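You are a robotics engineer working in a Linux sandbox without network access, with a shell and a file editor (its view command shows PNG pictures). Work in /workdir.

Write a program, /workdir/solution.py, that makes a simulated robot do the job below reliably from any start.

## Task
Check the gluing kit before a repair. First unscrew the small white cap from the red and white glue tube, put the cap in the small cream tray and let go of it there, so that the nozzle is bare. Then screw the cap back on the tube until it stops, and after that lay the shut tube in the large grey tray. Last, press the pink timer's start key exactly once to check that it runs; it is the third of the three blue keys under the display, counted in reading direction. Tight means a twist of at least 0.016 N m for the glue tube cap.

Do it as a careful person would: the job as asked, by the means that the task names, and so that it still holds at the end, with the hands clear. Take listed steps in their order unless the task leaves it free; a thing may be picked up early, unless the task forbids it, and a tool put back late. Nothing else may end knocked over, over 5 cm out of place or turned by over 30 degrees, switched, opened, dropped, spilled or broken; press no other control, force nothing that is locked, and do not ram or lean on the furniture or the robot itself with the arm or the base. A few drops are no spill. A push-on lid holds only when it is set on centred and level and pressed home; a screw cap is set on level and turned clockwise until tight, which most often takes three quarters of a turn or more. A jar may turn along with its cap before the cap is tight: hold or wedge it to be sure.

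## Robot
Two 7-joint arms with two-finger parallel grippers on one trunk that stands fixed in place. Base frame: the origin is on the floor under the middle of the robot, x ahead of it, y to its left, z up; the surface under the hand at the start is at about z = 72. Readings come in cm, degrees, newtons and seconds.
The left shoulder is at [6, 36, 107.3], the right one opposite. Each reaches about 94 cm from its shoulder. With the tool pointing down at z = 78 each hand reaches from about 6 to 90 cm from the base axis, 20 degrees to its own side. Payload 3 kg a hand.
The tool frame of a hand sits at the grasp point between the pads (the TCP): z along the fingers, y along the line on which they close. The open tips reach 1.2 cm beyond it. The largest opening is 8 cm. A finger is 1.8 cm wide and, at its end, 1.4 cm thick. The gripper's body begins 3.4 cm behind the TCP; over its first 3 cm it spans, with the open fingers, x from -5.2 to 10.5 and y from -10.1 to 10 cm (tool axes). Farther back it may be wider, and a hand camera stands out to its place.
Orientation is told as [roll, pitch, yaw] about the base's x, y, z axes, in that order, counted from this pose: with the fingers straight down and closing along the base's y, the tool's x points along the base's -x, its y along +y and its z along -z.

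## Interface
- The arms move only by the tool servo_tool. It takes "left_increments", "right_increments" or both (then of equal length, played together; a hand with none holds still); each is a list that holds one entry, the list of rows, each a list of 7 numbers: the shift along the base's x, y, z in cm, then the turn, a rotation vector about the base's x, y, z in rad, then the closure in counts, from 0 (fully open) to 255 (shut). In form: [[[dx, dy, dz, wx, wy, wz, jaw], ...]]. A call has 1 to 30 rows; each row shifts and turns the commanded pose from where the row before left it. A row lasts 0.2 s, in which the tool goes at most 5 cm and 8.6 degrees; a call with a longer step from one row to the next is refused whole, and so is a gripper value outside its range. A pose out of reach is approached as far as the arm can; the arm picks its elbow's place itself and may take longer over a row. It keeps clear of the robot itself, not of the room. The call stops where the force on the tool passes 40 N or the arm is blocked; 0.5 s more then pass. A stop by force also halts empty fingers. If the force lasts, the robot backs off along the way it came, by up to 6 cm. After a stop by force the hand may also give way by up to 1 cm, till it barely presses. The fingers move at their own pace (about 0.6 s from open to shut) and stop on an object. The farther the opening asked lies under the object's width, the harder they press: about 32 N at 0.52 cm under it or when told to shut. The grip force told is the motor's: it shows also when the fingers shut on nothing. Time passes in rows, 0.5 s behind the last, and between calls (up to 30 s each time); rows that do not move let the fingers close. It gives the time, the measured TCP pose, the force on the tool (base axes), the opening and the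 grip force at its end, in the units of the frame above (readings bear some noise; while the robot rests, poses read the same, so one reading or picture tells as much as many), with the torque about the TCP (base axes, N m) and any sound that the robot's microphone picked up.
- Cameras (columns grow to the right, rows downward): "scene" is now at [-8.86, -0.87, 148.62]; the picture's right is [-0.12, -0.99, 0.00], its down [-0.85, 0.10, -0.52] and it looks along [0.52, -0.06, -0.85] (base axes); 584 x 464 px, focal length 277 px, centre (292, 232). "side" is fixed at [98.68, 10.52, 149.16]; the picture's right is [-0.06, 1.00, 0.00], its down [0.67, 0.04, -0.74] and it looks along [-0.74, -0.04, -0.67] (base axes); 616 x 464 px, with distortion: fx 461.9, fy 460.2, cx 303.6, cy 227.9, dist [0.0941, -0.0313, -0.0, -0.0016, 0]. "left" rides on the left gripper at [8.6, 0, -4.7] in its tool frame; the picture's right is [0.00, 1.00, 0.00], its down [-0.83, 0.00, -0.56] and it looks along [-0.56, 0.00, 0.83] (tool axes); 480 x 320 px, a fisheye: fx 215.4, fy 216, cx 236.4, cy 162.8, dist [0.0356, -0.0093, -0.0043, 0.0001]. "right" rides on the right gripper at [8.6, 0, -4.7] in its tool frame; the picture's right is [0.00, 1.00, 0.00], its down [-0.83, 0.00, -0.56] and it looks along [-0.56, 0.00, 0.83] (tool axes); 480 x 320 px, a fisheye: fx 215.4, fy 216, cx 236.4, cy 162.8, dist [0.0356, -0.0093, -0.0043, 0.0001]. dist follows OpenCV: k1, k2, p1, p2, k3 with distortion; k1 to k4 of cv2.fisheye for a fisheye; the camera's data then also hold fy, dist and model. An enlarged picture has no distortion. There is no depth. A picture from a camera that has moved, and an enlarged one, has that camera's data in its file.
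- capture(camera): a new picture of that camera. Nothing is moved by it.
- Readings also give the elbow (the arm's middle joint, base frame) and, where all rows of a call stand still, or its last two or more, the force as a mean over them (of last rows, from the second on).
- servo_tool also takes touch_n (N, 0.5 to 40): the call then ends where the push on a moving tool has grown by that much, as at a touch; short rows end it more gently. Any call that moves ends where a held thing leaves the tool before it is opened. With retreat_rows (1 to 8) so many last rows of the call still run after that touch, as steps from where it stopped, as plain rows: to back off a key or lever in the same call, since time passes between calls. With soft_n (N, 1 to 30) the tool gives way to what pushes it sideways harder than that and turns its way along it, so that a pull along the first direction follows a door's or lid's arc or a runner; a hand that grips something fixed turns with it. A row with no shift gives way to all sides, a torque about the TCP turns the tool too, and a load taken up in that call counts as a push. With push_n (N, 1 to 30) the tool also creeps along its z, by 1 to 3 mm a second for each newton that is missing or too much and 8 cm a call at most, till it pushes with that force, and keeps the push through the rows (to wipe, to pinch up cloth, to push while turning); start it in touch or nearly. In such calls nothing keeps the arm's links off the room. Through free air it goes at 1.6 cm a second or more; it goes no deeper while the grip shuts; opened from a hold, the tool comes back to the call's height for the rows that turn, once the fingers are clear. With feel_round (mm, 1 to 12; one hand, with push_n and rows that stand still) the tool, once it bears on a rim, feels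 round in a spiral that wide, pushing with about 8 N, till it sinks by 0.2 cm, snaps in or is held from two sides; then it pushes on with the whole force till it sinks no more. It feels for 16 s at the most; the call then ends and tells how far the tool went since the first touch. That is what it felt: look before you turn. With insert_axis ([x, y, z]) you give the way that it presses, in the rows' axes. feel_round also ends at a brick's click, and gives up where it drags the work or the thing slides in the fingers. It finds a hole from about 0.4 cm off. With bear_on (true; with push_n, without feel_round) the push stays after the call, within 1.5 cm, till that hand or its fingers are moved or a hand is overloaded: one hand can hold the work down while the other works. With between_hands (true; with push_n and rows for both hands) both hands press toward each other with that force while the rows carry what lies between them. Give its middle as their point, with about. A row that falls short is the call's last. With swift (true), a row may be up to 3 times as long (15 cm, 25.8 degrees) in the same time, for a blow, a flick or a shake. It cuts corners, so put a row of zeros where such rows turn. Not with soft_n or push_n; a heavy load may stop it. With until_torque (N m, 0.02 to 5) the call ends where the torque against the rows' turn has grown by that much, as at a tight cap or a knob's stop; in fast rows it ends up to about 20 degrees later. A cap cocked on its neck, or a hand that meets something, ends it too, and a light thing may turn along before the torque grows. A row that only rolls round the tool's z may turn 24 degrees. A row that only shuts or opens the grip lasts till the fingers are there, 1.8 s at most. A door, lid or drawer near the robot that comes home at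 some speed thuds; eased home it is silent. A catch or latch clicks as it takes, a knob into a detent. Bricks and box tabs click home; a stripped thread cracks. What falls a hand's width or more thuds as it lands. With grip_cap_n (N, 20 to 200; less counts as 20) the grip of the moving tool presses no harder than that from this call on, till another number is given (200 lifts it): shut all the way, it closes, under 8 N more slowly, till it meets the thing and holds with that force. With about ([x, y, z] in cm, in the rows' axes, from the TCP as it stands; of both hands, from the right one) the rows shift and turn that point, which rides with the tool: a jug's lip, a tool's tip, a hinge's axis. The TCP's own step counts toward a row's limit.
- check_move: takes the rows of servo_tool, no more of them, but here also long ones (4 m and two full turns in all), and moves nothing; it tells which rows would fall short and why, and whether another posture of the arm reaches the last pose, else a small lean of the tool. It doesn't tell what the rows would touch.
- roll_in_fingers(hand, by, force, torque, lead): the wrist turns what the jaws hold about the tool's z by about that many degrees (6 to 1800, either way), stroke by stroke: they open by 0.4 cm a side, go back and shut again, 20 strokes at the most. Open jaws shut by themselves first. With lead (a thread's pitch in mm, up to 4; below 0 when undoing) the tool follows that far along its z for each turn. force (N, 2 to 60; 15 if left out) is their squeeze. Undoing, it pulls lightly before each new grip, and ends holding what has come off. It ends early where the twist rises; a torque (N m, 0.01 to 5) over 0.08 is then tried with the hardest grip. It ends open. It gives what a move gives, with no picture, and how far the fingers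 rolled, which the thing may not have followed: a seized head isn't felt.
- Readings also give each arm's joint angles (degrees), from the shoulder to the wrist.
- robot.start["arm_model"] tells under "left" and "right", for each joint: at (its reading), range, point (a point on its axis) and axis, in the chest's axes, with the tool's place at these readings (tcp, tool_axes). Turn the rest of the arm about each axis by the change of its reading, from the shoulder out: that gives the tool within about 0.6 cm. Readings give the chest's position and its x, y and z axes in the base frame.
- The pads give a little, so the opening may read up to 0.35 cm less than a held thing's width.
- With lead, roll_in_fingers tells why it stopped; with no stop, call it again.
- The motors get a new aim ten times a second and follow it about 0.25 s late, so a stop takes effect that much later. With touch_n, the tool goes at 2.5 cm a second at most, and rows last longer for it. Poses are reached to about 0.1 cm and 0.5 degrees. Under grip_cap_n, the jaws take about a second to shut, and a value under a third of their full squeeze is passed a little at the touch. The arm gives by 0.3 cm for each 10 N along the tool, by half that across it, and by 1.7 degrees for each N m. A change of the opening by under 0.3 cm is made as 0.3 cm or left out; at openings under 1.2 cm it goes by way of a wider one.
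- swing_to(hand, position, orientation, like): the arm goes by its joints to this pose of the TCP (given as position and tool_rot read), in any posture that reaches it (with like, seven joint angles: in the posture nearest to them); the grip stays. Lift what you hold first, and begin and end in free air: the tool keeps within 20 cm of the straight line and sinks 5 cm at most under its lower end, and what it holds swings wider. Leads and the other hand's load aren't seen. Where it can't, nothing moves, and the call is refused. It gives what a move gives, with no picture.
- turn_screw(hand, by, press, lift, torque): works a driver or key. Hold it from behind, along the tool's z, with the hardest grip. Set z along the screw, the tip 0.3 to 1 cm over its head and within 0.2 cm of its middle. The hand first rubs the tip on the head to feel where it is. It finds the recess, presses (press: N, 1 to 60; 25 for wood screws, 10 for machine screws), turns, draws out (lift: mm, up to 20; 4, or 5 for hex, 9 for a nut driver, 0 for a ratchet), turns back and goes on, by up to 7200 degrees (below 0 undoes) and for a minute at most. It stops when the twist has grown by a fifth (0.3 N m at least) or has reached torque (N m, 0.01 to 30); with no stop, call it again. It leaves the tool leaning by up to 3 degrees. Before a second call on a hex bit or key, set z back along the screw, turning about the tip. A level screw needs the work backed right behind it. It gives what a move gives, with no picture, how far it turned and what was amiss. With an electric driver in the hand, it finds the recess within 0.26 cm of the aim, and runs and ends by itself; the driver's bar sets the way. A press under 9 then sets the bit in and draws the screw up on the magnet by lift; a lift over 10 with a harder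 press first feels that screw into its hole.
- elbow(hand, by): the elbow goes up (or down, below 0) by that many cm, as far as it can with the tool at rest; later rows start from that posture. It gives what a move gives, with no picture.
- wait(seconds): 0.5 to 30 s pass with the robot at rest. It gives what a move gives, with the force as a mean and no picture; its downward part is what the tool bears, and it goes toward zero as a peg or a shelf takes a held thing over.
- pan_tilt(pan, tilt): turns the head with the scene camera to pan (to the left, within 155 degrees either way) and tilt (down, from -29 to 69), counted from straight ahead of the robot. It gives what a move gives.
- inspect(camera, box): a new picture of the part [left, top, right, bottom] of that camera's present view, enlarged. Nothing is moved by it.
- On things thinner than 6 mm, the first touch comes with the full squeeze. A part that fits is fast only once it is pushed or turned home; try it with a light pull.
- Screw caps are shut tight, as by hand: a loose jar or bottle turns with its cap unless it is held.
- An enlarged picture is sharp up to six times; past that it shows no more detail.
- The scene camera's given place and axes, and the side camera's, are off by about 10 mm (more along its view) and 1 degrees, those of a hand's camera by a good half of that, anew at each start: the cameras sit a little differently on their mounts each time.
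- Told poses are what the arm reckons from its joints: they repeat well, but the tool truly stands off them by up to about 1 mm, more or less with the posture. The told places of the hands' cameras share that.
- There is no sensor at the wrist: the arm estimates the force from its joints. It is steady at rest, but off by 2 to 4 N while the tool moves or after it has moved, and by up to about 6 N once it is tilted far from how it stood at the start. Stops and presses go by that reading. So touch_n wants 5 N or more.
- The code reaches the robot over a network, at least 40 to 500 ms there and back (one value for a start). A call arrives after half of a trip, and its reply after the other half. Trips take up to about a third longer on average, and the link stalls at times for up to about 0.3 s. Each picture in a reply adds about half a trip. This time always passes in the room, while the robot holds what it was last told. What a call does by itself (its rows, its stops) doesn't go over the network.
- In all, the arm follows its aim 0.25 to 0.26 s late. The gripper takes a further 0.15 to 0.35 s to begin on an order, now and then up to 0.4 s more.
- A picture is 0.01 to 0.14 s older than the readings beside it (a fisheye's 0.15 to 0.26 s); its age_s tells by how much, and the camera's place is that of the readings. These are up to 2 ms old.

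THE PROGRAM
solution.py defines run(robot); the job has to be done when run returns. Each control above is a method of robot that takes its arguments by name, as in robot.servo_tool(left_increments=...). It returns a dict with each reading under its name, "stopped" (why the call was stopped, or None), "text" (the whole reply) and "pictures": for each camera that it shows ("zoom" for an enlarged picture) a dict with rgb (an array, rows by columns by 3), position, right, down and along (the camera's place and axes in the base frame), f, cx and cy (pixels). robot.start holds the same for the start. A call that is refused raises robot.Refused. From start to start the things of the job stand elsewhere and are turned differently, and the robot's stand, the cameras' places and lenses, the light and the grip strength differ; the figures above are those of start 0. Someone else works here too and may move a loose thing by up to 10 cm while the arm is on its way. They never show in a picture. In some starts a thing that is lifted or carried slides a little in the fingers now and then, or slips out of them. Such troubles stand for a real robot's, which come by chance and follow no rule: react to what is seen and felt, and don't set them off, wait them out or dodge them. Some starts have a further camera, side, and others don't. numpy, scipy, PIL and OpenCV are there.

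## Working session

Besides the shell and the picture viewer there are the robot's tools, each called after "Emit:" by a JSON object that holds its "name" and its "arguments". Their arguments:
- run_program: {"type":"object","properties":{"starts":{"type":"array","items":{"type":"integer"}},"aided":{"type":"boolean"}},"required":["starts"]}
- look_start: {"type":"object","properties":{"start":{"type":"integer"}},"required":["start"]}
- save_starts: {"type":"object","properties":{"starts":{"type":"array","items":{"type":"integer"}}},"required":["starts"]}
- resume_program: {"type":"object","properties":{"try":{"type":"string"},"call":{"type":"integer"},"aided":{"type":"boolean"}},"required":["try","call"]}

Start 0 reads:
clock: 0.0
left_position: [51.54, 42.45, 101.83]
left_tool_rot: [0.0, 0.0, -0.1]
left_force: [0.0, 0.0, 0.0]
left_moment: [0.0, 0.0, 0.0]
left_finger_gap: 7.99
left_grasp_force: 0.0
left_joint angles: [-10.2, -11.2, 2.2, 139.6, 0.5, 51.6, -8.5]
left_elbow: [8.02, 35.99, 139.91]
right_position: [47.94, -7.53, 100.22]
right_tool_rot: [0.0, 0.0, 0.0]
right_force: [0.0, 0.0, 0.0]
right_moment: [0.0, 0.0, 0.0]
right_finger_gap: 7.99
right_grasp_force: 0.0
right_joint angles: [29.7, -2.1, 4.5, 131.9, 0.2, 50.1, 34.0]
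right_elbow: [11.82, -31.89, 139.2]
chest position: [-0.01, 0.01, 107.3]
chest axes: [[1.0, -0.0002, 0.0], [0.0002, 1.0, 0.0], [0.0, 0.0, 1.0]]
head pan, tilt: [-6.6, 58.7]
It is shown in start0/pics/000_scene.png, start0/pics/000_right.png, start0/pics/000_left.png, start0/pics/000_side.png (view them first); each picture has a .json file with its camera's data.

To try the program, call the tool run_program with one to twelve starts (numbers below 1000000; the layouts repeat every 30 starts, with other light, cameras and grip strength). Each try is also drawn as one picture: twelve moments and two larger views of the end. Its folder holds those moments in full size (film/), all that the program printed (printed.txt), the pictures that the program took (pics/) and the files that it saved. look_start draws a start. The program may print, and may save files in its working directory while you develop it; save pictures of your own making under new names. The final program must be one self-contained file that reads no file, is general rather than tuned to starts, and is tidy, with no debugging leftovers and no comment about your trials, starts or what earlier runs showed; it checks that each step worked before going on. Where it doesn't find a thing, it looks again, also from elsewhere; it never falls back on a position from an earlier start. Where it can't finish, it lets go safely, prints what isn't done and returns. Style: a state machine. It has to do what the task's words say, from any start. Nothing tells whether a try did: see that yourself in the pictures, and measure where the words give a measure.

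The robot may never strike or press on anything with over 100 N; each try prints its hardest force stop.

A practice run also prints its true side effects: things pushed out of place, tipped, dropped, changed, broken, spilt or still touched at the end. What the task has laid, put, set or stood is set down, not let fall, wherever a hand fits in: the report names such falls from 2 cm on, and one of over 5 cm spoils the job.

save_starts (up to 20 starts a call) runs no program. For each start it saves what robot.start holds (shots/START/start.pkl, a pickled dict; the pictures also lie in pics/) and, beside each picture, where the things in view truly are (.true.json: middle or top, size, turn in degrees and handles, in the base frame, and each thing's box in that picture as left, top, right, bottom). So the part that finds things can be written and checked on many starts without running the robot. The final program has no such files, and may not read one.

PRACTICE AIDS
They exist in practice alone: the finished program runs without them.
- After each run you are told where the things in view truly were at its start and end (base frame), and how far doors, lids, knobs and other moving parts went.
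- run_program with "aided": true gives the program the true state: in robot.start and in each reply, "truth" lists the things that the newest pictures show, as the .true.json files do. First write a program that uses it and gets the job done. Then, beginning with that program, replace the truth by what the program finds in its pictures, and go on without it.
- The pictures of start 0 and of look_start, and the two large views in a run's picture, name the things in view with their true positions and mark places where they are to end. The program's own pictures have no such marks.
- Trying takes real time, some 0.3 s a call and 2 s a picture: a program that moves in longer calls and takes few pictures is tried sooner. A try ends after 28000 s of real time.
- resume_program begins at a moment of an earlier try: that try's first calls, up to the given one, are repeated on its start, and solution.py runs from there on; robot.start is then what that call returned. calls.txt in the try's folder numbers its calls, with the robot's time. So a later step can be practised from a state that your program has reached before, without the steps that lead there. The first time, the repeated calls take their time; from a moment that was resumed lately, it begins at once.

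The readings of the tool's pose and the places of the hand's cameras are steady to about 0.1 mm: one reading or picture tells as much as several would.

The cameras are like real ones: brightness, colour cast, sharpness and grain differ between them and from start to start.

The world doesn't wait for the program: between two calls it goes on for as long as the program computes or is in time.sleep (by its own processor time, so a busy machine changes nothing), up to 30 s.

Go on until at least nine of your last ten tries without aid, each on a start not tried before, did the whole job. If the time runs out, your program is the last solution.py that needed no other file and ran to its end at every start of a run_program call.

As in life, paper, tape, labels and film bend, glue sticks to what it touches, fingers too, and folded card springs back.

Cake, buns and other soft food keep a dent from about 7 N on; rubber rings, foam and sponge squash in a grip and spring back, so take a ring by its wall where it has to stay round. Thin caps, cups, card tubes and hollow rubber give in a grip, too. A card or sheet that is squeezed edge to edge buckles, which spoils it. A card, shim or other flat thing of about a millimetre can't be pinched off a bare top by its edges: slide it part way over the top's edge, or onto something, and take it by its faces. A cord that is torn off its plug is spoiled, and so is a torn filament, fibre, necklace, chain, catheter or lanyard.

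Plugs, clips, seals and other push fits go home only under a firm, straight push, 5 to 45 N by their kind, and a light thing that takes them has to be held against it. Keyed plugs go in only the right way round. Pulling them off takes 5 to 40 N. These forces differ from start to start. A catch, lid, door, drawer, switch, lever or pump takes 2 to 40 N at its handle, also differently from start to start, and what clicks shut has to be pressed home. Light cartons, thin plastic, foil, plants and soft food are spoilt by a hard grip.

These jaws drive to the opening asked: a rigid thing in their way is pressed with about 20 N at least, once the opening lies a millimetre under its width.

```bash
cd /workdir; ls -laR . | head -50; nproc; free -g; python3 -c "import sys,cv2,scipy,numpy;print(sys.version,cv2.__version__,scipy.__version__,numpy.__version__)"; for f in start0/pics/*.json; do echo $f; cat $f; echo; done
```

```text
.:
total 16
drwxr-xr-x  4 agent agent 4096 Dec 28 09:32 .
drwxr-xr-x 22 root  root  4096 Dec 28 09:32 ..
drwxr-xr-x  2 agent agent 4096 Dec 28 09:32 pics
drwxr-xr-x  3 agent agent 4096 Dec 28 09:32 start0

./pics:
total 8
drwxr-xr-x 2 agent agent 4096 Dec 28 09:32 .
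drwxr-xr-x 4 agent agent 4096 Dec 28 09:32 ..

./start0:
total 12
drwxr-xr-x 3 agent agent 4096 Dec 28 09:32 .
drwxr-xr-x 4 agent agent 4096 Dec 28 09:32 ..
drwxr-xr-x 2 agent agent 4096 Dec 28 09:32 pics

./start0/pics:
total 1376
drwxr-xr-x 2 agent agent   4096 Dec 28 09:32 .
drwxr-xr-x 3 agent agent   4096 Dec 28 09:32 ..
-rw-r--r-- 1 agent agent    267 Jan  1  1970 000_left.json
-rw-r--r-- 1 agent agent 250861 Jan  1  1970 000_left.png
-rw-r--r-- 1 agent agent    265 Jan  1  1970 000_right.json
-rw-r--r-- 1 agent agent 265022 Jan  1  1970 000_right.png
-rw-r--r-- 1 agent agent    196 Jan  1  1970 000_scene.json
-rw-r--r-- 1 agent agent 472240 Jan  1  1970 000_scene.png
-rw-r--r-- 1 agent agent    272 Jan  1  1970 000_side.json
-rw-r--r-- 1 agent agent 388382 Jan  1  1970 000_side.png
2
               total        used        free      shared  buff/cache   available
Mem:               3           0           3           0           0           3
Swap:              0           0           0
3.13.15 (main, Aug  5 2026, 12:25:43) [GCC 15.3.0] 4.12.0 1.16.1 2.3.5
start0/pics/000_left.json
{"position": [43.04, 42.45, 106.52], "right": [0.001, 1.0, 0.002], "down": [0.8266, -0.002, 0.5629], "along": [0.5629, 0.0011, -0.8266], "f": 215.4, "cx": 236.4, "cy": 162.8, "fy": 216.0, "dist": [0.0356, -0.0093, -0.0043, 0.0001], "model": "fisheye", "age_s": 0.248}
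start0/pics/000_right.json
{"position": [39.4, -7.54, 104.96], "right": [-0.0, 1.0, 0.0014], "down": [0.8265, -0.0007, 0.563], "along": [0.563, 0.0012, -0.8265], "f": 215.4, "cx": 236.4, "cy": 162.8, "fy": 216.0, "dist": [0.0356, -0.0093, -0.0043, 0.0001], "model": "fisheye", "age_s": 0.174}
start0/pics/000_scene.json
{"position": [-8.86, -0.87, 148.62], "right": [-0.1154, -0.9933, 0.0], "down": [-0.849, 0.0986, -0.5191], "along": [0.5156, -0.0599, -0.8547], "f": 276.7, "cx": 292.0, "cy": 232.0, "age_s": 0.092}
start0/pics/000_side.json
{"position": [98.68, 10.52, 149.16], "right": [-0.058, 0.9983, 0.0], "down": [0.6665, 0.0387, -0.7445], "along": [-0.7432, -0.0432, -0.6676], "f": 461.9, "cx": 303.6, "cy": 227.9, "fy": 460.2, "dist": [0.0941, -0.0313, -0.0, -0.0016, 0], "model": "radial", "age_s": 0.077}
```

View /workdir/start0/pics/000_scene.png

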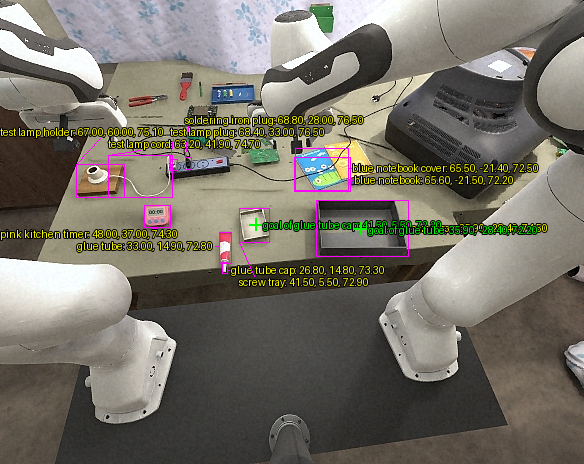

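View /workdir/start0/pics/000_right.png

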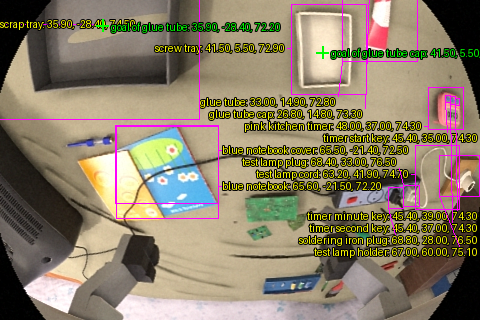

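View /workdir/start0/pics/000_left.png

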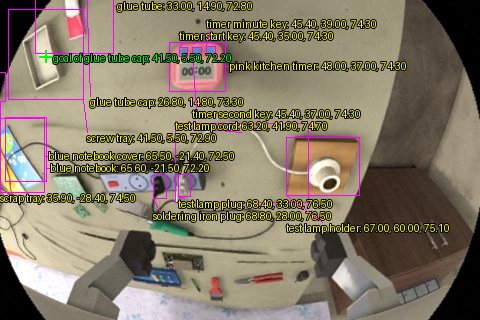

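View /workdir/start0/pics/000_side.png

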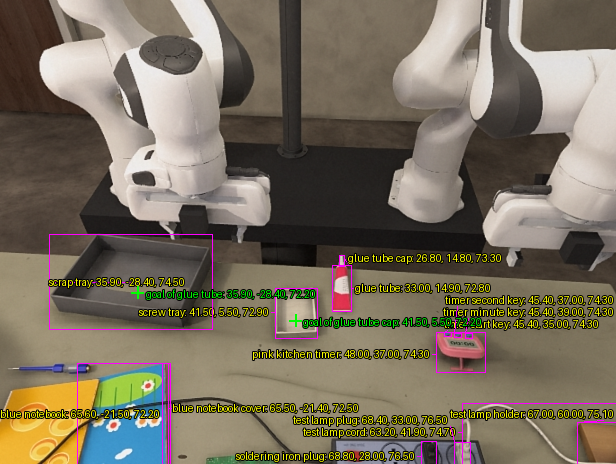

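Emit:
{"name": "save_starts", "arguments": {"starts": [0,1,2,3,4,5,6,7,8,9,10,11,12,13,14,15,16,17,18,19]}}

```text
shots/0: start.pkl, pics/000_scene.true.json, pics/000_right.true.json, pics/000_left.true.json, pics/000_side.true.json
shots/1: start.pkl, pics/000_scene.true.json, pics/000_right.true.json, pics/000_left.true.json, pics/000_side.true.json
shots/2: start.pkl, pics/000_scene.true.json, pics/000_right.true.json, pics/000_left.true.json, pics/000_side.true.json
shots/3: start.pkl, pics/000_scene.true.json, pics/000_right.true.json, pics/000_left.true.json, pics/000_side.true.json
shots/4: start.pkl, pics/000_scene.true.json, pics/000_right.true.json, pics/000_left.true.json, pics/000_side.true.json
shots/5: start.pkl, pics/000_scene.true.json, pics/000_right.true.json, pics/000_left.true.json, pics/000_side.true.json
shots/6: start.pkl, pics/000_scene.true.json, pics/000_right.true.json, pics/000_left.true.json, pics/000_side.true.json
shots/7: start.pkl, pics/000_scene.true.json, pics/000_right.true.json, pics/000_left.true.json, pics/000_side.true.json
shots/8: start.pkl, pics/000_scene.true.json, pics/000_right.true.json, pics/000_left.true.json, pics/000_side.true.json
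shots/9: start.pkl, pics/000_scene.true.json, pics/000_right.true.json, pics/000_left.true.json, pics/000_side.true.json
shots/10: start.pkl, pics/000_scene.true.json, pics/000_right.true.json, pics/000_left.true.json, pics/000_side.true.json
shots/11: start.pkl, pics/000_scene.true.json, pics/000_right.true.json, pics/000_left.true.json, pics/000_side.true.json
shots/12: start.pkl, pics/000_scene.true.json, pics/000_right.true.json, pics/000_left.true.json, pics/000_side.true.json
shots/13: start.pkl, pics/000_scene.true.json, pics/000_right.true.json, pics/000_left.true.json, pics/000_side.true.json
shots/14: start.pkl, pics/000_scene.true.json, pics/000_right.true.json, pics/000_left.true.json, pics/000_side.true.json
shots/15: start.pkl, pics/000_scene.true.json, pics/000_right.true.json, pics/000_left.true.json, pics/000_side.true.json
shots/16: start.pkl, pics/000_scene.true.json, pics/000_right.true.json, pics/000_left.true.json, pics/000_side.true.json
shots/17: start.pkl, pics/000_scene.true.json, pics/000_right.true.json, pics/000_left.true.json, pics/000_side.true.json
shots/18: start.pkl, pics/000_scene.true.json, pics/000_right.true.json, pics/000_left.true.json, pics/000_side.true.json
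shots/19: start.pkl, pics/000_scene.true.json, pics/000_right.true.json, pics/000_left.true.json, pics/000_side.true.json
```

```bash
cd /workdir; ls -R shots/0; cat shots/0/pics/000_scene.true.json; echo; python3 -c "
import pickle
s=pickle.load(open('shots/0/start.pkl','rb'))
for k,v in s.items():
    if k=='pictures':
        for c,p in v.items(): print(c,{a:(b if a!='rgb' else b.shape) for a,b in p.items()})
    else: print(k,':',v)
"
```

```text
shots/0:
pics
start.pkl

shots/0/pics:
000_left.json
000_left.png
000_left.true.json
000_right.json
000_right.png
000_right.true.json
000_scene.json
000_scene.png
000_scene.true.json
000_side.json
000_side.png
000_side.true.json
{"time_s": 0.0, "things": [{"name": "glue tube", "centre": [33.0, 14.9, 72.8], "size": [3.8, 2.3, 14.2], "yaw": -90.0, "tilt": 85, "foot_top_z": [70.9, 74.7], "box": [219, 232, 231, 263]}, {"name": "glue tube cap", "centre": [26.8, 14.8, 73.3], "size": [1.4, 1.2, 3.2], "yaw": -90.0, "tilt": 85, "foot_top_z": [72.5, 74.1], "box": [222, 262, 227, 273]}, {"name": "screw tray", "top": [41.5, 5.5, 72.2], "size": [10.0, 7.0], "yaw": -173.0}, {"name": "scrap tray", "top": [35.9, -28.4, 72.2], "size": [25.0, 17.0], "yaw": 84.0}, {"name": "timer start key", "centre": [45.4, 35.0, 74.3], "handles": [[45.4, 35.0, 74.4]], "moves": "slides", "axis": [0.44, 0.0, -0.9], "now": -0.0, "shut_open": [0.0, 0.2]}, {"name": "pink kitchen timer", "centre": [48.0, 37.0, 74.3], "size": [7.8, 7.7, 4.5], "yaw": -90.0, "tilt": 0, "foot_top_z": [72.0, 76.5], "box": [144, 205, 170, 227]}, {"name": "timer minute key", "centre": [45.4, 39.0, 74.3], "handles": [[45.4, 39.0, 74.4]], "moves": "slides", "axis": [0.44, 0.0, -0.9], "now": -0.0, "shut_open": [0.0, 0.2]}, {"name": "timer second key", "centre": [45.4, 37.0, 74.3], "handles":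 [[45.4, 37.0, 74.4]], "moves": "slides", "axis": [0.44, 0.0, -0.9], "now": -0.0, "shut_open": [0.0, 0.2]}, {"name": "test lamp cord", "centre": [63.2, 41.9, 74.7], "corners": [[68.4, 33.0, 79.4], [67.0, 56.7, 74.5], [67.0, 56.7, 74.5], [61.6, 35.6, 73.2]], "top_z": 81.8, "box": [108, 155, 172, 197]}, {"name": "screw tray", "centre": [41.5, 5.5, 72.9], "size": [11.0, 8.0, 1.8], "yaw": -173.0, "tilt": 0, "foot_top_z": [72.0, 73.8], "box": [239, 208, 269, 242]}, {"name": "test lamp plug", "centre": [68.4, 33.0, 76.5], "size": [1.5, 3.5, 5.9], "yaw": -86.0, "tilt": 0, "foot_top_z": [73.5, 79.4], "box": [170, 159, 177, 170]}, {"name": "soldering iron plug", "centre": [68.8, 28.0, 76.5], "size": [1.5, 3.5, 5.9], "yaw": -86.0, "tilt": 0, "foot_top_z": [73.5, 79.4], "box": [185, 157, 191, 169]}, {"name": "blue notebook cover", "centre": [65.5, -21.4, 72.5], "handles": [[67.6, -27.6, 72.5]], "moves": "turns", "axis": [-0.95, -0.31, 0.0], "pivot": [63.4, -14.6, 72.5], "now": -0.0, "shut_open": [0.0, 180.0], "box": [295, 148, 348, 190]}, {"name": "blue notebook", "centre": [65.6, -21.5, 72.2], "size": [14.5, 19.0, 0.4], "yaw": -72.0, "tilt": 0, "foot_top_z": [72.0, 72.4], "box": [294, 157, 350, 191]}, {"name": "scrap tray", "centre": [35.9, -28.4, 74.5], "size": [26.0, 18.0, 5.0], "yaw": 84.0, "tilt": 0, "foot_top_z": [72.0, 77.0], "box": [316, 200, 408, 256]}, {"name": "test lamp holder", "centre": [67.0, 60.0, 75.1], "size": [13.0, 13.0, 6.2], "yaw": -90.0, "tilt": 0, "foot_top_z": [72.0, 78.2], "box": [76, 164, 124, 197]}]}
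stopped : None
text : clock: 0.0
left_position: [51.54, 42.45, 101.83]
left_tool_rot: [0.0, 0.0, -0.1]
left_force: [0.0, 0.0, 0.0]
left_moment: [0.0, 0.0, 0.0]
left_finger_gap: 7.99
left_grasp_force: 0.0
left_joint angles: [-10.2, -11.2, 2.2, 139.6, 0.5, 51.6, -8.5]
left_elbow: [8.02, 35.99, 139.91]
right_position: [47.94, -7.53, 100.22]
right_tool_rot: [0.0, 0.0, 0.0]
right_force: [0.0, 0.0, 0.0]
right_moment: [0.0, 0.0, 0.0]
right_finger_gap: 7.99
right_grasp_force: 0.0
right_joint angles: [29.7, -2.1, 4.5, 131.9, 0.2, 50.1, 34.0]
right_elbow: [11.82, -31.89, 139.2]
chest position: [-0.01, 0.01, 107.3]
chest axes: [[1.0, -0.0002, 0.0], [0.0002, 1.0, 0.0], [0.0, 0.0, 1.0]]
head pan, tilt: [-6.6, 58.7]
clock : 0.0
left_position : [51.54, 42.45, 101.83]
left_tool_rot : [0.0, 0.0, -0.1]
left_force : [0.0, 0.0, 0.0]
left_moment : [0.0, 0.0, 0.0]
left_finger_gap : 7.99
left_grasp_force : 0.0
left_joint angles : [-10.2, -11.2, 2.2, 139.6, 0.5, 51.6, -8.5]
left_elbow : [8.02, 35.99, 139.91]
right_position : [47.94, -7.53, 100.22]
right_tool_rot : [0.0, 0.0, 0.0]
right_force : [0.0, 0.0, 0.0]
right_moment : [0.0, 0.0, 0.0]
right_finger_gap : 7.99
right_grasp_force : 0.0
right_joint angles : [29.7, -2.1, 4.5, 131.9, 0.2, 50.1, 34.0]
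right_elbow : [11.82, -31.89, 139.2]
chest position : [-0.01, 0.01, 107.3]
chest axes : [[1.0, -0.0002, 0.0], [0.0002, 1.0, 0.0], [0.0, 0.0, 1.0]]
head pan, tilt : [-6.6, 58.7]
scene {'position': array([ -8.86,  -0.87, 148.62]), 'right': array([-0.1154, -0.9933,  0.    ]), 'down': array([-0.849 ,  0.0986, -0.5191]), 'along': array([ 0.5156, -0.0599, -0.8547]), 'f': 276.7, 'cx': 292.0, 'cy': 232.0, 'age_s': 0.092, 'rgb': (464, 584, 3)}
right {'position': array([ 39.4 ,  -7.54, 104.96]), 'right': array([-0.    ,  1.    ,  0.0014]), 'down': array([ 8.265e-01, -7.000e-04,  5.630e-01]), 'along': array([ 0.563 ,  0.0012, -0.8265]), 'f': 215.4, 'cx': 236.4, 'cy': 162.8, 'fy': 216.0, 'dist': array([ 0.0356, -0.0093, -0.0043,  0.0001]), 'model': 'fisheye', 'age_s': 0.174, 'rgb': (320, 480, 3)}
left {'position': array([ 43.04,  42.45, 106.52]), 'right': array([0.001, 1.   , 0.002]), 'down': array([ 0.8266, -0.002 ,  0.5629]), 'along': array([ 0.5629,  0.0011, -0.8266]), 'f': 215.4, 'cx': 236.4, 'cy': 162.8, 'fy': 216.0, 'dist': array([ 0.0356, -0.0093, -0.0043,  0.0001]), 'model': 'fisheye', 'age_s': 0.248, 'rgb': (320, 480, 3)}
side {'position': array([ 98.68,  10.52, 149.16]), 'right': array([-0.058 ,  0.9983,  0.    ]), 'down': array([ 0.6665,  0.0387, -0.7445]), 'along': array([-0.7432, -0.0432, -0.6676]), 'f': 461.9, 'cx': 303.6, 'cy': 227.9, 'fy': 460.2, 'dist': array([ 0.0941, -0.0313, -0.    , -0.0016,  0.    ]), 'model': 'radial', 'age_s': 0.077, 'rgb': (464, 616, 3)}
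arm_model : {'left': {'at': [-10.24, -11.21, 2.16, 139.58, 0.48, 51.59, -8.52], 'range': [[-164.0, 164.0], [-99.0, 99.0], [-164.0, 164.0], [6.0, 174.0], [-164.0, 164.0], [-33.0, 179.0], [-209.0, 119.0]], 'point': [[6.0, 36.0, 0.0], [6.0, 36.0, 0.0], [-0.04, 34.91, 31.0], [7.97, 36.04, 32.6], [42.82, 41.14, 15.23], [42.82, 41.14, 15.23], [51.53, 42.44, 4.53]], 'axis': [[0.0, 0.0, -1.0], [-0.1777, 0.9841, 0.0], [0.1913, 0.0345, -0.9809], [-0.1412, 0.99, 0.0073], [-0.7754, -0.1152, 0.6208], [-0.1464, 0.9892, 0.0007], [-0.0005, -0.0008, 1.0]], 'slides': [False, False, False, False, False, False, False], 'tcp': [51.54, 42.45, -5.47], 'tool_axes': [[-1.0, 0.0017, -0.0005], [0.0017, 1.0, 0.0008], [0.0005, 0.0008, -1.0]]}, 'right': {'at': [29.69, -2.06, 4.47, 131.88, 0.21, 50.15, 34.05], 'range': [[-164.0, 164.0], [-99.0, 99.0], [-164.0, 164.0], [6.0, 174.0], [-164.0, 164.0], [-33.0, 179.0], [-209.0, 119.0]], 'point': [[6.0, -36.0, 0.0], [6.0, -36.0, 0.0], [5.01, -36.56, 31.58], [11.84, -31.93, 31.87], [40.65, -12.45, 13.62], [40.65, -12.45, 13.62], [47.94, -7.53, 2.92]], 'axis': [[0.0, 0.0, 1.0], [-0.4952, 0.8688, 0.0], [-0.0312, -0.0178, 0.9994], [-0.5613, 0.8276, -0.0028], [0.6366, 0.4296, -0.6404], [-0.5594, 0.8289, 0.0], [0.0004, 0.0003, -1.0]], 'slides': [False, False, False, False, False, False, False], 'tcp': [47.95, -7.53, -7.08], 'tool_axes': [[-1.0, 0.0006, -0.0004], [0.0006, 1.0, 0.0003], [0.0004, 0.0003, -1.0]]}}
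```

Emit:
{"name": "save_starts", "arguments": {"starts": [20,21,22,23,24,25,26,27,28,29]}}

```text
shots/20: start.pkl, pics/000_scene.true.json, pics/000_right.true.json, pics/000_left.true.json, pics/000_side.true.json
shots/21: start.pkl, pics/000_scene.true.json, pics/000_right.true.json, pics/000_left.true.json, pics/000_side.true.json
shots/22: start.pkl, pics/000_scene.true.json, pics/000_right.true.json, pics/000_left.true.json, pics/000_side.true.json
shots/23: start.pkl, pics/000_scene.true.json, pics/000_right.true.json, pics/000_left.true.json, pics/000_side.true.json
shots/24: start.pkl, pics/000_scene.true.json, pics/000_right.true.json, pics/000_left.true.json, pics/000_side.true.json
shots/25: start.pkl, pics/000_scene.true.json, pics/000_right.true.json, pics/000_left.true.json, pics/000_side.true.json
shots/26: start.pkl, pics/000_scene.true.json, pics/000_right.true.json, pics/000_left.true.json, pics/000_side.true.json
shots/27: start.pkl, pics/000_scene.true.json, pics/000_right.true.json, pics/000_left.true.json, pics/000_side.true.json
shots/28: start.pkl, pics/000_scene.true.json, pics/000_right.true.json, pics/000_left.true.json, pics/000_side.true.json
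shots/29: start.pkl, pics/000_scene.true.json, pics/000_right.true.json, pics/000_left.true.json, pics/000_side.true.json
```

```bash
cd /workdir; mkdir -p dev; cat > dev/summ.py <<'E'
import json,pickle,glob,os
import numpy as np
for i in sorted(int(d) for d in os.listdir('shots')):
    s=pickle.load(open(f'shots/{i}/start.pkl','rb'))
    T={}
    for f in glob.glob(f'shots/{i}/pics/*.true.json'):
        for t in json.load(open(f))['things']:
            if 'centre' in t: T[t['name']]=t
    def g(n):
        t=T.get(n)
        if not t: return n+' ?'
        return f"{t['centre']} y{t.get('yaw')} t{t.get('tilt')} s{t.get('size')}"
    print(i,list(s['pictures']),'L',s['left_position'],'R',s['right_position'],s['head pan, tilt'], s['chest position'])
    for n in ['glue tube','glue tube cap','screw tray','scrap tray','pink kitchen timer']: print('    ',n,g(n))
    print('    key',T.get('timer start key',{}).get('handles'),T.get('timer start key',{}).get('axis'),[k for k in T if k not in ['glue tube','glue tube cap','screw tray','scrap tray','pink kitchen timer'] and 'timer' not in k and 'lamp' not in k])
E
python3 dev/summ.py
```

```text
0 ['scene', 'right', 'left', 'side'] L [51.54, 42.45, 101.83] R [47.94, -7.53, 100.22] [-6.6, 58.7] [-0.01, 0.01, 107.3]
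     glue tube [33.0, 14.9, 72.8] y-90.0 t85 s[3.8, 2.3, 14.2]
     glue tube cap [26.8, 14.8, 73.3] y-90.0 t85 s[1.4, 1.2, 3.2]
     screw tray [41.5, 5.5, 72.9] y-173.0 t0 s[11.0, 8.0, 1.8]
     scrap tray [35.9, -28.4, 74.5] y84.0 t0 s[26.0, 18.0, 5.0]
     pink kitchen timer [48.0, 37.0, 74.3] y-90.0 t0 s[7.8, 7.7, 4.5]
    key [[45.4, 35.0, 74.4]] [0.44, 0.0, -0.9] ['soldering iron plug', 'blue notebook cover', 'blue notebook']
1 ['scene', 'right', 'left', 'side'] L [51.01, 32.07, 102.21] R [66.05, -20.25, 107.16] [-1.3, 55.1] [-0.0, -0.01, 107.27]
     glue tube [48.0, 9.9, 72.8] y-90.0 t85 s[3.8, 2.3, 14.2]
     glue tube cap [41.8, 9.8, 73.3] y-90.0 t85 s[1.4, 1.2, 3.2]
     screw tray [66.0, 6.6, 72.9] y51.0 t0 s[11.0, 8.0, 1.8]
     scrap tray [52.0, -34.2, 74.5] y89.0 t0 s[26.0, 18.0, 5.0]
     pink kitchen timer [63.0, 32.0, 74.3] y-90.0 t0 s[7.8, 7.7, 4.5]
    key [[60.4, 30.0, 74.4]] [0.44, 0.0, -0.9] ['blue notebook cover', 'blue notebook', 'blue mains tester', 'soldering iron plug']
2 ['scene', 'right', 'left', 'side'] L [52.64, 40.97, 99.48] R [48.02, -6.64, 104.31] [-0.5, 59.9] [-0.02, 0.01, 107.31]
     glue tube [43.0, 14.9, 72.8] y-90.0 t85 s[3.8, 2.3, 14.2]
     glue tube cap [36.8, 14.8, 73.3] y-90.0 t85 s[1.4, 1.2, 3.2]
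     screw tray [62.1, 18.1, 73.1] y27.0 t1 s[11.0, 8.0, 1.8]
     scrap tray [50.3, -21.4, 74.7] y103.0 t1 s[26.0, 18.0, 5.0]
     pink kitchen timer [58.0, 37.0, 74.3] y-90.0 t0 s[7.8, 7.7, 4.5]
    key [[55.4, 35.0, 74.4]] [0.44, 0.0, -0.9] ['soldering iron plug', 'power strip', 'power strip switch']
3 ['scene', 'right', 'left', 'side'] L [45.47, 28.34, 105.1] R [52.97, -16.86, 101.49] [-3.7, 59.1] [-0.01, -0.02, 107.3]
     glue tube [48.0, 9.9, 72.8] y-90.0 t85 s[3.8, 2.3, 14.2]
     glue tube cap [41.8, 9.8, 73.3] y-90.0 t85 s[1.4, 1.2, 3.2]
     screw tray [67.4, 3.9, 73.2] y-83.0 t5 s[11.0, 8.0, 1.8]
     scrap tray [50.2, -19.2, 74.6] y101.0 t1 s[26.0, 18.0, 5.0]
     pink kitchen timer [63.0, 32.0, 74.3] y-90.0 t0 s[7.8, 7.7, 4.5]
    key [[60.4, 30.0, 74.4]] [0.44, 0.0, -0.9] ['blue mains tester', 'blue notebook cover', 'blue notebook']
4 ['scene', 'right', 'left', 'side'] L [47.75, 21.49, 107.93] R [56.68, -20.66, 105.55] [-13.6, 49.9] [0.01, -0.01, 107.29]
     glue tube [53.0, 4.9, 72.8] y-90.0 t85 s[3.8, 2.3, 14.2]
     glue tube cap [46.8, 4.8, 73.3] y-90.0 t85 s[1.4, 1.2, 3.2]
     screw tray [68.3, 5.0, 72.9] y-172.0 t0 s[11.0, 8.0, 1.8]
     scrap tray [61.9, -40.0, 74.7] y-93.0 t1 s[26.0, 18.0, 5.0]
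     pink kitchen timer [68.0, 27.0, 74.3] y-90.0 t0 s[7.8, 7.7, 4.5]
    key None None []
5 ['scene', 'right', 'left', 'side'] L [48.52, 20.25, 102.5] R [59.36, -20.22, 102.7] [-13.7, 58.7] [0.0, -0.02, 107.31]
     glue tube [53.0, 9.9, 72.8] y-90.0 t85 s[3.8, 2.3, 14.2]
     glue tube cap [46.8, 9.8, 73.3] y-90.0 t85 s[1.4, 1.2, 3.2]
     screw tray [67.7, -1.7, 72.9] y-109.0 t0 s[11.0, 8.0, 1.8]
     scrap tray [60.7, -27.1, 74.7] y76.0 t1 s[26.0, 18.0, 5.0]
     pink kitchen timer [68.0, 32.0, 74.3] y-90.0 t0 s[7.8, 7.7, 4.5]
    key [[65.4, 30.0, 74.4]] [0.44, 0.0, -0.9] ['blue mains tester', 'blue notebook cover', 'blue notebook']
6 ['scene', 'right', 'left', 'side'] L [64.39, 21.29, 99.33] R [60.84, -30.88, 108.16] [-11.0, 62.3] [0.01, -0.0, 107.31]
     glue tube [43.0, 4.9, 72.8] y-90.0 t85 s[3.8, 2.3, 14.2]
     glue tube cap [36.8, 4.8, 73.3] y-90.0 t85 s[1.4, 1.2, 3.2]
     screw tray screw tray ?
     scrap tray [48.4, -39.2, 74.7] y-168.0 t1 s[26.0, 18.0, 5.0]
     pink kitchen timer [58.0, 27.0, 74.3] y-90.0 t0 s[7.8, 7.7, 4.5]
    key [[55.4, 25.0, 74.4]] [0.44, 0.0, -0.9] ['soldering iron plug', 'power strip', 'power strip switch', 'blue mains tester', 'soldering iron cord']
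7 ['scene', 'right', 'left', 'side'] L [55.74, 36.4, 98.36] R [59.16, -17.02, 98.81] [-3.9, 54.2] [-0.01, 0.01, 107.3]
     glue tube [48.0, 9.9, 72.8] y-90.0 t85 s[3.8, 2.3, 14.2]
     glue tube cap [41.8, 9.8, 73.3] y-90.0 t85 s[1.4, 1.2, 3.2]
     screw tray [67.8, 20.3, 72.9] y88.0 t0 s[11.0, 8.0, 1.8]
     scrap tray [50.2, -29.7, 74.5] y89.0 t0 s[26.0, 18.0, 5.0]
     pink kitchen timer [63.0, 32.0, 74.3] y-90.0 t0 s[7.8, 7.7, 4.5]
    key [[60.4, 30.0, 74.4]] [0.44, 0.0, -0.9] ['blue notebook cover', 'blue notebook', 'blue mains tester', 'soldering iron plug']
8 ['scene', 'right', 'left', 'side'] L [45.37, 28.46, 99.5] R [59.79, -15.73, 103.77] [-4.6, 63.5] [0.0, 0.0, 107.29]
     glue tube [48.0, 9.9, 72.8] y-90.0 t85 s[3.8, 2.3, 14.2]
     glue tube cap [41.8, 9.8, 73.3] y-90.0 t85 s[1.4, 1.2, 3.2]
     screw tray [48.6, -2.2, 72.9] y180.0 t0 s[11.0, 8.0, 1.8]
     scrap tray [49.4, -27.4, 74.5] y-84.0 t0 s[26.0, 18.0, 5.0]
     pink kitchen timer [63.0, 32.0, 74.3] y-90.0 t0 s[7.8, 7.7, 4.5]
    key [[60.4, 30.0, 74.4]] [0.44, 0.0, -0.9] ['blue notebook cover', 'blue notebook', 'blue mains tester', 'red-ringed circuit board']
9 ['scene', 'right', 'left', 'side'] L [58.3, 26.87, 104.23] R [63.2, -25.69, 98.98] [-9.2, 47.1] [-0.0, 0.01, 107.3]
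     glue tube [48.0, 9.9, 72.8] y-90.0 t85 s[3.8, 2.3, 14.2]
     glue tube cap [41.8, 9.8, 73.3] y-90.0 t85 s[1.4, 1.2, 3.2]
     screw tray [52.2, -8.9, 72.9] y67.0 t0 s[11.0, 8.0, 1.8]
     scrap tray [53.6, -32.6, 74.7] y-54.0 t1 s[26.0, 18.0, 5.0]
     pink kitchen timer [63.0, 32.0, 74.3] y-90.0 t0 s[7.8, 7.7, 4.5]
    key [[60.4, 30.0, 74.4]] [0.44, 0.0, -0.9] ['blue mains tester', 'blue notebook cover', 'blue notebook', 'yellow notebook cover', 'yellow notebook']
10 ['scene', 'right', 'left', 'side'] L [50.71, 18.59, 103.64] R [54.84, -20.94, 98.38] [-4.9, 41.1] [-0.01, -0.01, 107.31]
     glue tube [43.0, 4.9, 72.8] y-90.0 t85 s[3.8, 2.3, 14.2]
     glue tube cap [36.8, 4.8, 73.3] y-90.0 t85 s[1.4, 1.2, 3.2]
     screw tray [50.4, -8.7, 72.9] y22.0 t0 s[11.0, 8.0, 1.8]
     scrap tray [52.1, -38.7, 74.7] y95.0 t2 s[26.0, 18.0, 5.0]
     pink kitchen timer [58.0, 27.0, 74.3] y-90.0 t0 s[7.8, 7.7, 4.5]
    key [[55.4, 25.0, 74.4]] [0.44, 0.0, -0.9] ['blue notebook cover', 'blue notebook', 'blue mains tester', 'soldering iron plug']
11 ['scene', 'right', 'left', 'side'] L [65.96, 20.42, 102.76] R [60.66, -25.52, 106.89] [-9.8, 39.6] [-0.0, 0.0, 107.3]
     glue tube [48.0, 4.9, 72.8] y-90.0 t85 s[3.8, 2.3, 14.2]
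     glue tube cap [41.8, 4.8, 73.3] y-90.0 t85 s[1.4, 1.2, 3.2]
     screw tray [65.0, 1.5, 72.9] y154.0 t0 s[11.0, 8.0, 1.8]
     scrap tray [53.0, -41.9, 74.7] y168.0 t1 s[26.0, 18.0, 5.0]
     pink kitchen timer [63.0, 27.0, 74.3] y-90.0 t0 s[7.8, 7.7, 4.5]
    key [[60.4, 25.0, 74.4]] [0.44, 0.0, -0.9] ['soldering iron plug', 'power strip', 'power strip switch', 'blue notebook cover']
12 ['scene', 'right', 'left', 'side'] L [60.43, 22.42, 105.87] R [57.28, -16.7, 107.15] [-12.9, 59.8] [0.0, -0.01, 107.3]
     glue tube [48.0, 9.9, 72.8] y-90.0 t85 s[3.8, 2.3, 14.2]
     glue tube cap [41.8, 9.8, 73.3] y-90.0 t85 s[1.4, 1.2, 3.2]
     screw tray [55.5, -15.3, 72.9] y-175.0 t0 s[11.0, 8.0, 1.8]
     scrap tray [51.3, -35.3, 74.5] y91.0 t0 s[26.0, 18.0, 5.0]
     pink kitchen timer [63.0, 32.0, 74.3] y-90.0 t0 s[7.8, 7.7, 4.5]
    key [[60.4, 30.0, 74.4]] [0.44, 0.0, -0.9] ['soldering iron plug', 'power strip', 'power strip switch', 'blue notebook cover']
13 ['scene', 'right', 'left', 'side'] L [52.29, 20.41, 103.57] R [55.11, -21.86, 99.46] [-10.9, 47.4] [0.03, 0.01, 107.31]
     glue tube [48.0, 4.9, 72.8] y-90.0 t85 s[3.8, 2.3, 14.2]
     glue tube cap [41.8, 4.8, 73.3] y-90.0 t85 s[1.4, 1.2, 3.2]
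     screw tray [61.1, -10.9, 72.9] y60.0 t0 s[11.0, 8.0, 1.8]
     scrap tray [51.4, -38.1, 74.6] y103.0 t1 s[26.0, 18.0, 5.0]
     pink kitchen timer [63.0, 27.0, 74.3] y-90.0 t0 s[7.8, 7.7, 4.5]
    key [[60.4, 25.0, 74.4]] [0.44, 0.0, -0.9] ['blue notebook cover', 'blue notebook', 'blue mains tester', 'soldering iron plug']
14 ['scene', 'right', 'left', 'side'] L [61.22, 25.35, 108.3] R [60.65, -25.38, 101.25] [2.8, 54.5] [-0.01, 0.01, 107.3]
     glue tube [53.0, 9.9, 72.8] y-90.0 t85 s[3.8, 2.3, 14.2]
     glue tube cap [46.8, 9.8, 73.3] y-90.0 t85 s[1.4, 1.2, 3.2]
     screw tray [63.1, -7.3, 72.9] y-26.0 t0 s[11.0, 8.0, 1.8]
     scrap tray [63.0, -32.3, 74.8] y-88.0 t2 s[26.0, 18.0, 5.0]
     pink kitchen timer [68.0, 32.0, 74.3] y-90.0 t0 s[7.8, 7.7, 4.5]
    key [[65.4, 30.0, 74.4]] [0.44, 0.0, -0.9] ['blue mains tester', 'blue notebook cover', 'blue notebook', 'yellow notebook cover']
15 ['scene', 'right', 'left', 'side'] L [55.16, 25.2, 105.05] R [51.34, -15.26, 108.42] [-7.5, 58.3] [0.01, 0.01, 107.31]
     glue tube [43.0, 9.9, 72.8] y-90.0 t85 s[3.8, 2.3, 14.2]
     glue tube cap [36.8, 9.8, 73.3] y-90.0 t85 s[1.4, 1.2, 3.2]
     screw tray [52.0, 0.3, 72.9] y163.0 t0 s[11.0, 8.0, 1.8]
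     scrap tray scrap tray ?
     pink kitchen timer [58.0, 32.0, 74.3] y-90.0 t0 s[7.8, 7.7, 4.5]
    key [[55.4, 30.0, 74.4]] [0.44, 0.0, -0.9] ['soldering iron plug', 'power strip', 'power strip switch', 'blue notebook cover', 'blue notebook']
16 ['scene', 'right', 'left', 'side'] L [59.83, 28.9, 107.97] R [61.92, -15.56, 99.81] [-2.6, 64.2] [-0.0, -0.01, 107.29]
     glue tube [43.0, 9.9, 72.8] y-90.0 t85 s[3.8, 2.3, 14.2]
     glue tube cap [36.8, 9.8, 73.3] y-90.0 t85 s[1.4, 1.2, 3.2]
     screw tray [51.3, -0.1, 72.9] y-165.0 t0 s[11.0, 8.0, 1.8]
     scrap tray [46.3, -20.9, 74.5] y89.0 t0 s[26.0, 18.0, 5.0]
     pink kitchen timer [58.0, 32.0, 74.3] y-90.0 t0 s[7.8, 7.7, 4.5]
    key [[55.4, 30.0, 74.4]] [0.44, 0.0, -0.9] ['blue notebook cover', 'blue notebook', 'red-ringed circuit board', 'blue mains tester']
17 ['scene', 'right', 'left', 'side'] L [44.86, 25.11, 103.68] R [56.41, -13.44, 104.4] [0.3, 44.1] [0.01, 0.01, 107.3]
     glue tube [48.0, 9.9, 72.8] y-90.0 t85 s[3.8, 2.3, 14.2]
     glue tube cap [41.8, 9.8, 73.3] y-90.0 t85 s[1.4, 1.2, 3.2]
     screw tray [65.7, 14.9, 72.9] y-32.0 t0 s[11.0, 8.0, 1.8]
     scrap tray [54.0, -26.6, 74.7] y-75.0 t1 s[26.0, 18.0, 5.0]
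     pink kitchen timer [63.0, 32.0, 74.3] y-90.0 t0 s[7.8, 7.7, 4.5]
    key [[60.4, 30.0, 74.4]] [0.44, 0.0, -0.9] ['blue notebook cover', 'blue notebook', 'blue mains tester']
18 ['scene', 'right', 'left', 'side'] L [53.39, 24.83, 104.35] R [62.27, -14.65, 104.83] [-15.1, 51.8] [-0.01, 0.02, 107.31]
     glue tube [48.0, 9.9, 72.8] y-90.0 t85 s[3.8, 2.3, 14.2]
     glue tube cap [41.8, 9.8, 73.3] y-90.0 t85 s[1.4, 1.2, 3.2]
     screw tray [61.5, -3.1, 72.9] y-86.0 t0 s[11.0, 8.0, 1.8]
     scrap tray [51.8, -24.3, 74.5] y84.0 t0 s[26.0, 18.0, 5.0]
     pink kitchen timer [63.0, 32.0, 74.3] y-90.0 t0 s[7.8, 7.7, 4.5]
    key [[60.4, 30.0, 74.4]] [0.44, 0.0, -0.9] ['blue notebook cover', 'blue notebook', 'soldering iron plug', 'blue mains tester']
19 ['scene', 'right', 'left', 'side'] L [58.95, 33.74, 99.59] R [61.32, -11.23, 100.81] [1.0, 56.0] [0.01, 0.0, 107.28]
     glue tube [48.0, 9.9, 72.8] y-90.0 t85 s[3.8, 2.3, 14.2]
     glue tube cap [41.8, 9.8, 73.3] y-90.0 t85 s[1.4, 1.2, 3.2]
     screw tray [66.1, 9.7, 72.9] y-134.0 t0 s[11.0, 8.0, 1.8]
     scrap tray [51.0, -23.1, 74.5] y-86.0 t0 s[26.0, 18.0, 5.0]
     pink kitchen timer [63.0, 32.0, 74.3] y-90.0 t0 s[7.8, 7.7, 4.5]
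    key [[60.4, 30.0, 74.4]] [0.44, 0.0, -0.9] ['soldering iron plug', 'blue notebook cover', 'blue notebook', 'power strip']
20 ['scene', 'right', 'left', 'side'] L [55.02, 28.82, 106.65] R [48.2, -21.17, 105.25] [-15.6, 50.1] [0.02, 0.01, 107.32]
     glue tube [48.0, 4.9, 72.8] y-90.0 t85 s[3.8, 2.3, 14.2]
     glue tube cap [41.8, 4.8, 73.3] y-90.0 t85 s[1.4, 1.2, 3.2]
     screw tray [66.7, 4.1, 72.9] y-79.0 t0 s[11.0, 8.0, 1.8]
     scrap tray [49.6, -29.6, 74.5] y-78.0 t0 s[26.0, 18.0, 5.0]
     pink kitchen timer [63.0, 27.0, 74.3] y-90.0 t0 s[7.8, 7.7, 4.5]
    key [[60.4, 25.0, 74.4]] [0.44, 0.0, -0.9] ['soldering iron plug']
21 ['scene', 'right', 'left', 'side'] L [55.4, 41.57, 104.43] R [54.94, -8.52, 98.27] [3.6, 58.3] [-0.0, -0.01, 107.3]
     glue tube [48.0, 9.9, 72.8] y-90.0 t85 s[3.8, 2.3, 14.2]
     glue tube cap [41.8, 9.8, 73.3] y-90.0 t85 s[1.4, 1.2, 3.2]
     screw tray [63.1, 7.3, 72.9] y-98.0 t0 s[11.0, 8.0, 1.8]
     scrap tray [53.1, -14.4, 74.5] y4.0 t0 s[26.0, 18.0, 5.0]
     pink kitchen timer [63.0, 32.0, 74.3] y-90.0 t0 s[7.8, 7.7, 4.5]
    key [[60.4, 30.0, 74.4]] [0.44, 0.0, -0.9] ['blue notebook cover', 'blue notebook', 'red-ringed circuit board', 'power strip switch']
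22 ['scene', 'right', 'left', 'side'] L [55.18, 28.67, 107.52] R [51.1, -19.23, 105.36] [6.0, 50.3] [0.0, 0.01, 107.3]
     glue tube [48.0, 9.9, 72.8] y-90.0 t85 s[3.8, 2.3, 14.2]
     glue tube cap [41.8, 9.8, 73.3] y-90.0 t85 s[1.4, 1.2, 3.2]
     screw tray [63.7, 3.4, 72.9] y-36.0 t0 s[11.0, 8.0, 1.8]
     scrap tray [52.1, -22.9, 74.5] y72.0 t0 s[26.0, 18.0, 5.0]
     pink kitchen timer [63.0, 32.0, 74.3] y-90.0 t0 s[7.8, 7.7, 4.5]
    key [[60.4, 30.0, 74.4]] [0.44, 0.0, -0.9] ['soldering iron plug', 'blue mains tester', 'blue notebook cover', 'blue notebook']
23 ['scene', 'right', 'left', 'side'] L [64.64, 25.87, 99.43] R [53.93, -21.11, 100.86] [-2.8, 51.8] [-0.01, 0.01, 107.29]
     glue tube [48.0, -0.1, 72.8] y-90.0 t85 s[3.8, 2.3, 14.2]
     glue tube cap [41.8, -0.2, 73.3] y-90.0 t85 s[1.4, 1.2, 3.2]
     screw tray [67.9, 9.5, 72.9] y-139.0 t0 s[11.0, 8.0, 1.8]
     scrap tray [53.2, -37.2, 74.7] y161.0 t1 s[26.0, 18.0, 5.0]
     pink kitchen timer [63.0, 22.0, 74.3] y-90.0 t0 s[7.8, 7.7, 4.5]
    key [[60.4, 20.0, 74.4]] [0.44, 0.0, -0.9] ['soldering iron plug', 'power strip', 'power strip switch']
24 ['scene', 'right', 'left', 'side'] L [60.78, 22.65, 98.5] R [64.6, -18.22, 108.81] [-16.8, 58.9] [0.0, -0.01, 107.31]
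     glue tube [53.0, 4.9, 72.8] y-90.0 t85 s[3.8, 2.3, 14.2]
     glue tube cap [46.8, 4.8, 73.3] y-90.0 t85 s[1.4, 1.2, 3.2]
     screw tray [67.3, 13.4, 72.9] y-69.0 t0 s[11.0, 8.0, 1.8]
     scrap tray [57.2, -35.0, 74.5] y-90.0 t0 s[26.0, 18.0, 5.0]
     pink kitchen timer [68.0, 27.0, 74.3] y-90.0 t0 s[7.8, 7.7, 4.5]
    key [[65.4, 25.0, 74.4]] [0.44, 0.0, -0.9] ['soldering iron plug', 'power strip', 'power strip switch', 'blue notebook cover']
25 ['scene', 'right', 'left', 'side'] L [50.1, 35.66, 104.47] R [64.75, -20.03, 103.99] [-6.5, 49.0] [-0.0, -0.01, 107.3]
     glue tube [53.0, 14.9, 72.8] y-90.0 t85 s[3.8, 2.3, 14.2]
     glue tube cap [46.8, 14.8, 73.3] y-90.0 t85 s[1.4, 1.2, 3.2]
     screw tray [64.4, 1.3, 72.9] y94.0 t0 s[11.0, 8.0, 1.8]
     scrap tray [57.2, -25.0, 74.5] y-90.0 t0 s[26.0, 18.0, 5.0]
     pink kitchen timer [68.0, 37.0, 74.3] y-90.0 t0 s[7.8, 7.7, 4.5]
    key [[65.4, 35.0, 74.4]] [0.44, 0.0, -0.9] ['blue mains tester', 'blue notebook cover', 'blue notebook', 'yellow notebook cover', 'yellow notebook']
26 ['scene', 'right', 'left', 'side'] L [49.68, 20.23, 102.68] R [54.81, -13.82, 108.72] [-13.9, 57.0] [-0.02, -0.0, 107.3]
     glue tube [58.0, 9.9, 72.8] y-90.0 t85 s[3.8, 2.3, 14.2]
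     glue tube cap [51.8, 9.8, 73.3] y-90.0 t85 s[1.4, 1.2, 3.2]
     screw tray [71.1, -8.8, 72.9] y-57.0 t0 s[11.0, 8.0, 1.8]
     scrap tray [61.8, -31.5, 74.6] y-82.0 t1 s[26.0, 18.0, 5.0]
     pink kitchen timer [73.0, 32.0, 74.3] y-90.0 t0 s[7.8, 7.7, 4.5]
    key None None []
27 ['scene', 'right', 'left', 'side'] L [52.59, 32.3, 99.54] R [62.35, -10.54, 108.22] [-6.6, 43.0] [-0.02, -0.01, 107.3]
     glue tube [48.0, 14.9, 72.8] y-90.0 t85 s[3.8, 2.3, 14.2]
     glue tube cap [41.8, 14.8, 73.3] y-90.0 t85 s[1.4, 1.2, 3.2]
     screw tray [67.1, 15.0, 72.9] y84.0 t0 s[11.0, 8.0, 1.8]
     scrap tray [50.4, -26.9, 74.6] y-105.0 t1 s[26.0, 18.0, 5.0]
     pink kitchen timer [63.0, 37.0, 74.3] y-90.0 t0 s[7.8, 7.7, 4.5]
    key [[60.4, 35.0, 74.4]] [0.44, 0.0, -0.9] ['soldering iron plug', 'power strip', 'blue notebook cover', 'blue notebook']
28 ['scene', 'right', 'left', 'side'] L [57.3, 33.43, 108.5] R [51.82, -16.81, 101.46] [-6.2, 52.3] [-0.01, -0.02, 107.28]
     glue tube [53.0, 9.9, 72.8] y-90.0 t85 s[3.8, 2.3, 14.2]
     glue tube cap [46.8, 9.8, 73.3] y-90.0 t85 s[1.4, 1.2, 3.2]
     screw tray [53.4, -10.5, 72.9] y-29.0 t0 s[11.0, 8.0, 1.8]
     scrap tray [57.2, -37.2, 74.5] y-88.0 t0 s[26.0, 18.0, 5.0]
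     pink kitchen timer [68.0, 32.0, 74.3] y-90.0 t0 s[7.8, 7.7, 4.5]
    key [[65.4, 30.0, 74.4]] [0.44, 0.0, -0.9] ['blue mains tester']
29 ['scene', 'right', 'left', 'side'] L [48.37, 22.08, 101.83] R [55.74, -20.3, 106.35] [0.5, 58.2] [-0.01, 0.01, 107.3]
     glue tube [53.0, 9.9, 72.8] y-90.0 t85 s[3.8, 2.3, 14.2]
     glue tube cap [46.8, 9.8, 73.3] y-90.0 t85 s[1.4, 1.2, 3.2]
     screw tray [62.3, -2.9, 72.9] y-87.0 t0 s[11.0, 8.0, 1.8]
     scrap tray [57.2, -30.0, 74.5] y-90.0 t0 s[26.0, 18.0, 5.0]
     pink kitchen timer [68.0, 32.0, 74.3] y-90.0 t0 s[7.8, 7.7, 4.5]
    key [[65.4, 30.0, 74.4]] [0.44, 0.0, -0.9] ['blue mains tester']
```

```bash
cd /workdir; cat > dev/mont.py <<'E'
import sys,cv2,numpy as np
def mont(files,out,cols=3,scale=1.0,labels=None):
    ims=[cv2.imread(f) if isinstance(f,str) else f for f in files]
    ims=[cv2.resize(i,None,fx=scale,fy=scale,interpolation=cv2.INTER_AREA if scale<1 else cv2.INTER_CUBIC) for i in ims]
    h=max(i.shape[0] for i in ims);w=max(i.shape[1] for i in ims)
    rows=(len(ims)+cols-1)//cols
    M=np.zeros((rows*h,cols*w,3),np.uint8)
    for k,i in enumerate(ims):
        i=i.copy()
        lab=labels[k] if labels else (files[k][-32:] if isinstance(files[k],str) else str(k))
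        cv2.putText(i,lab,(3,12),0,0.4,(0,0,0),3);cv2.putText(i,lab,(3,12),0,0.4,(0,255,255),1)
        M[k//cols*h:k//cols*h+i.shape[0],k%cols*w:k%cols*w+i.shape[1]]=i
    cv2.imwrite(out,M)
if __name__=='__main__':
    mont(sys.argv[4:],sys.argv[1],int(sys.argv[2]),float(sys.argv[3]))
E
mkdir -p v; python3 dev/mont.py v/m1.png 3 1 shots/{0,1,2,3,4,6,9,10,11}/pics/000_scene.png
```

```text
(no output)
```

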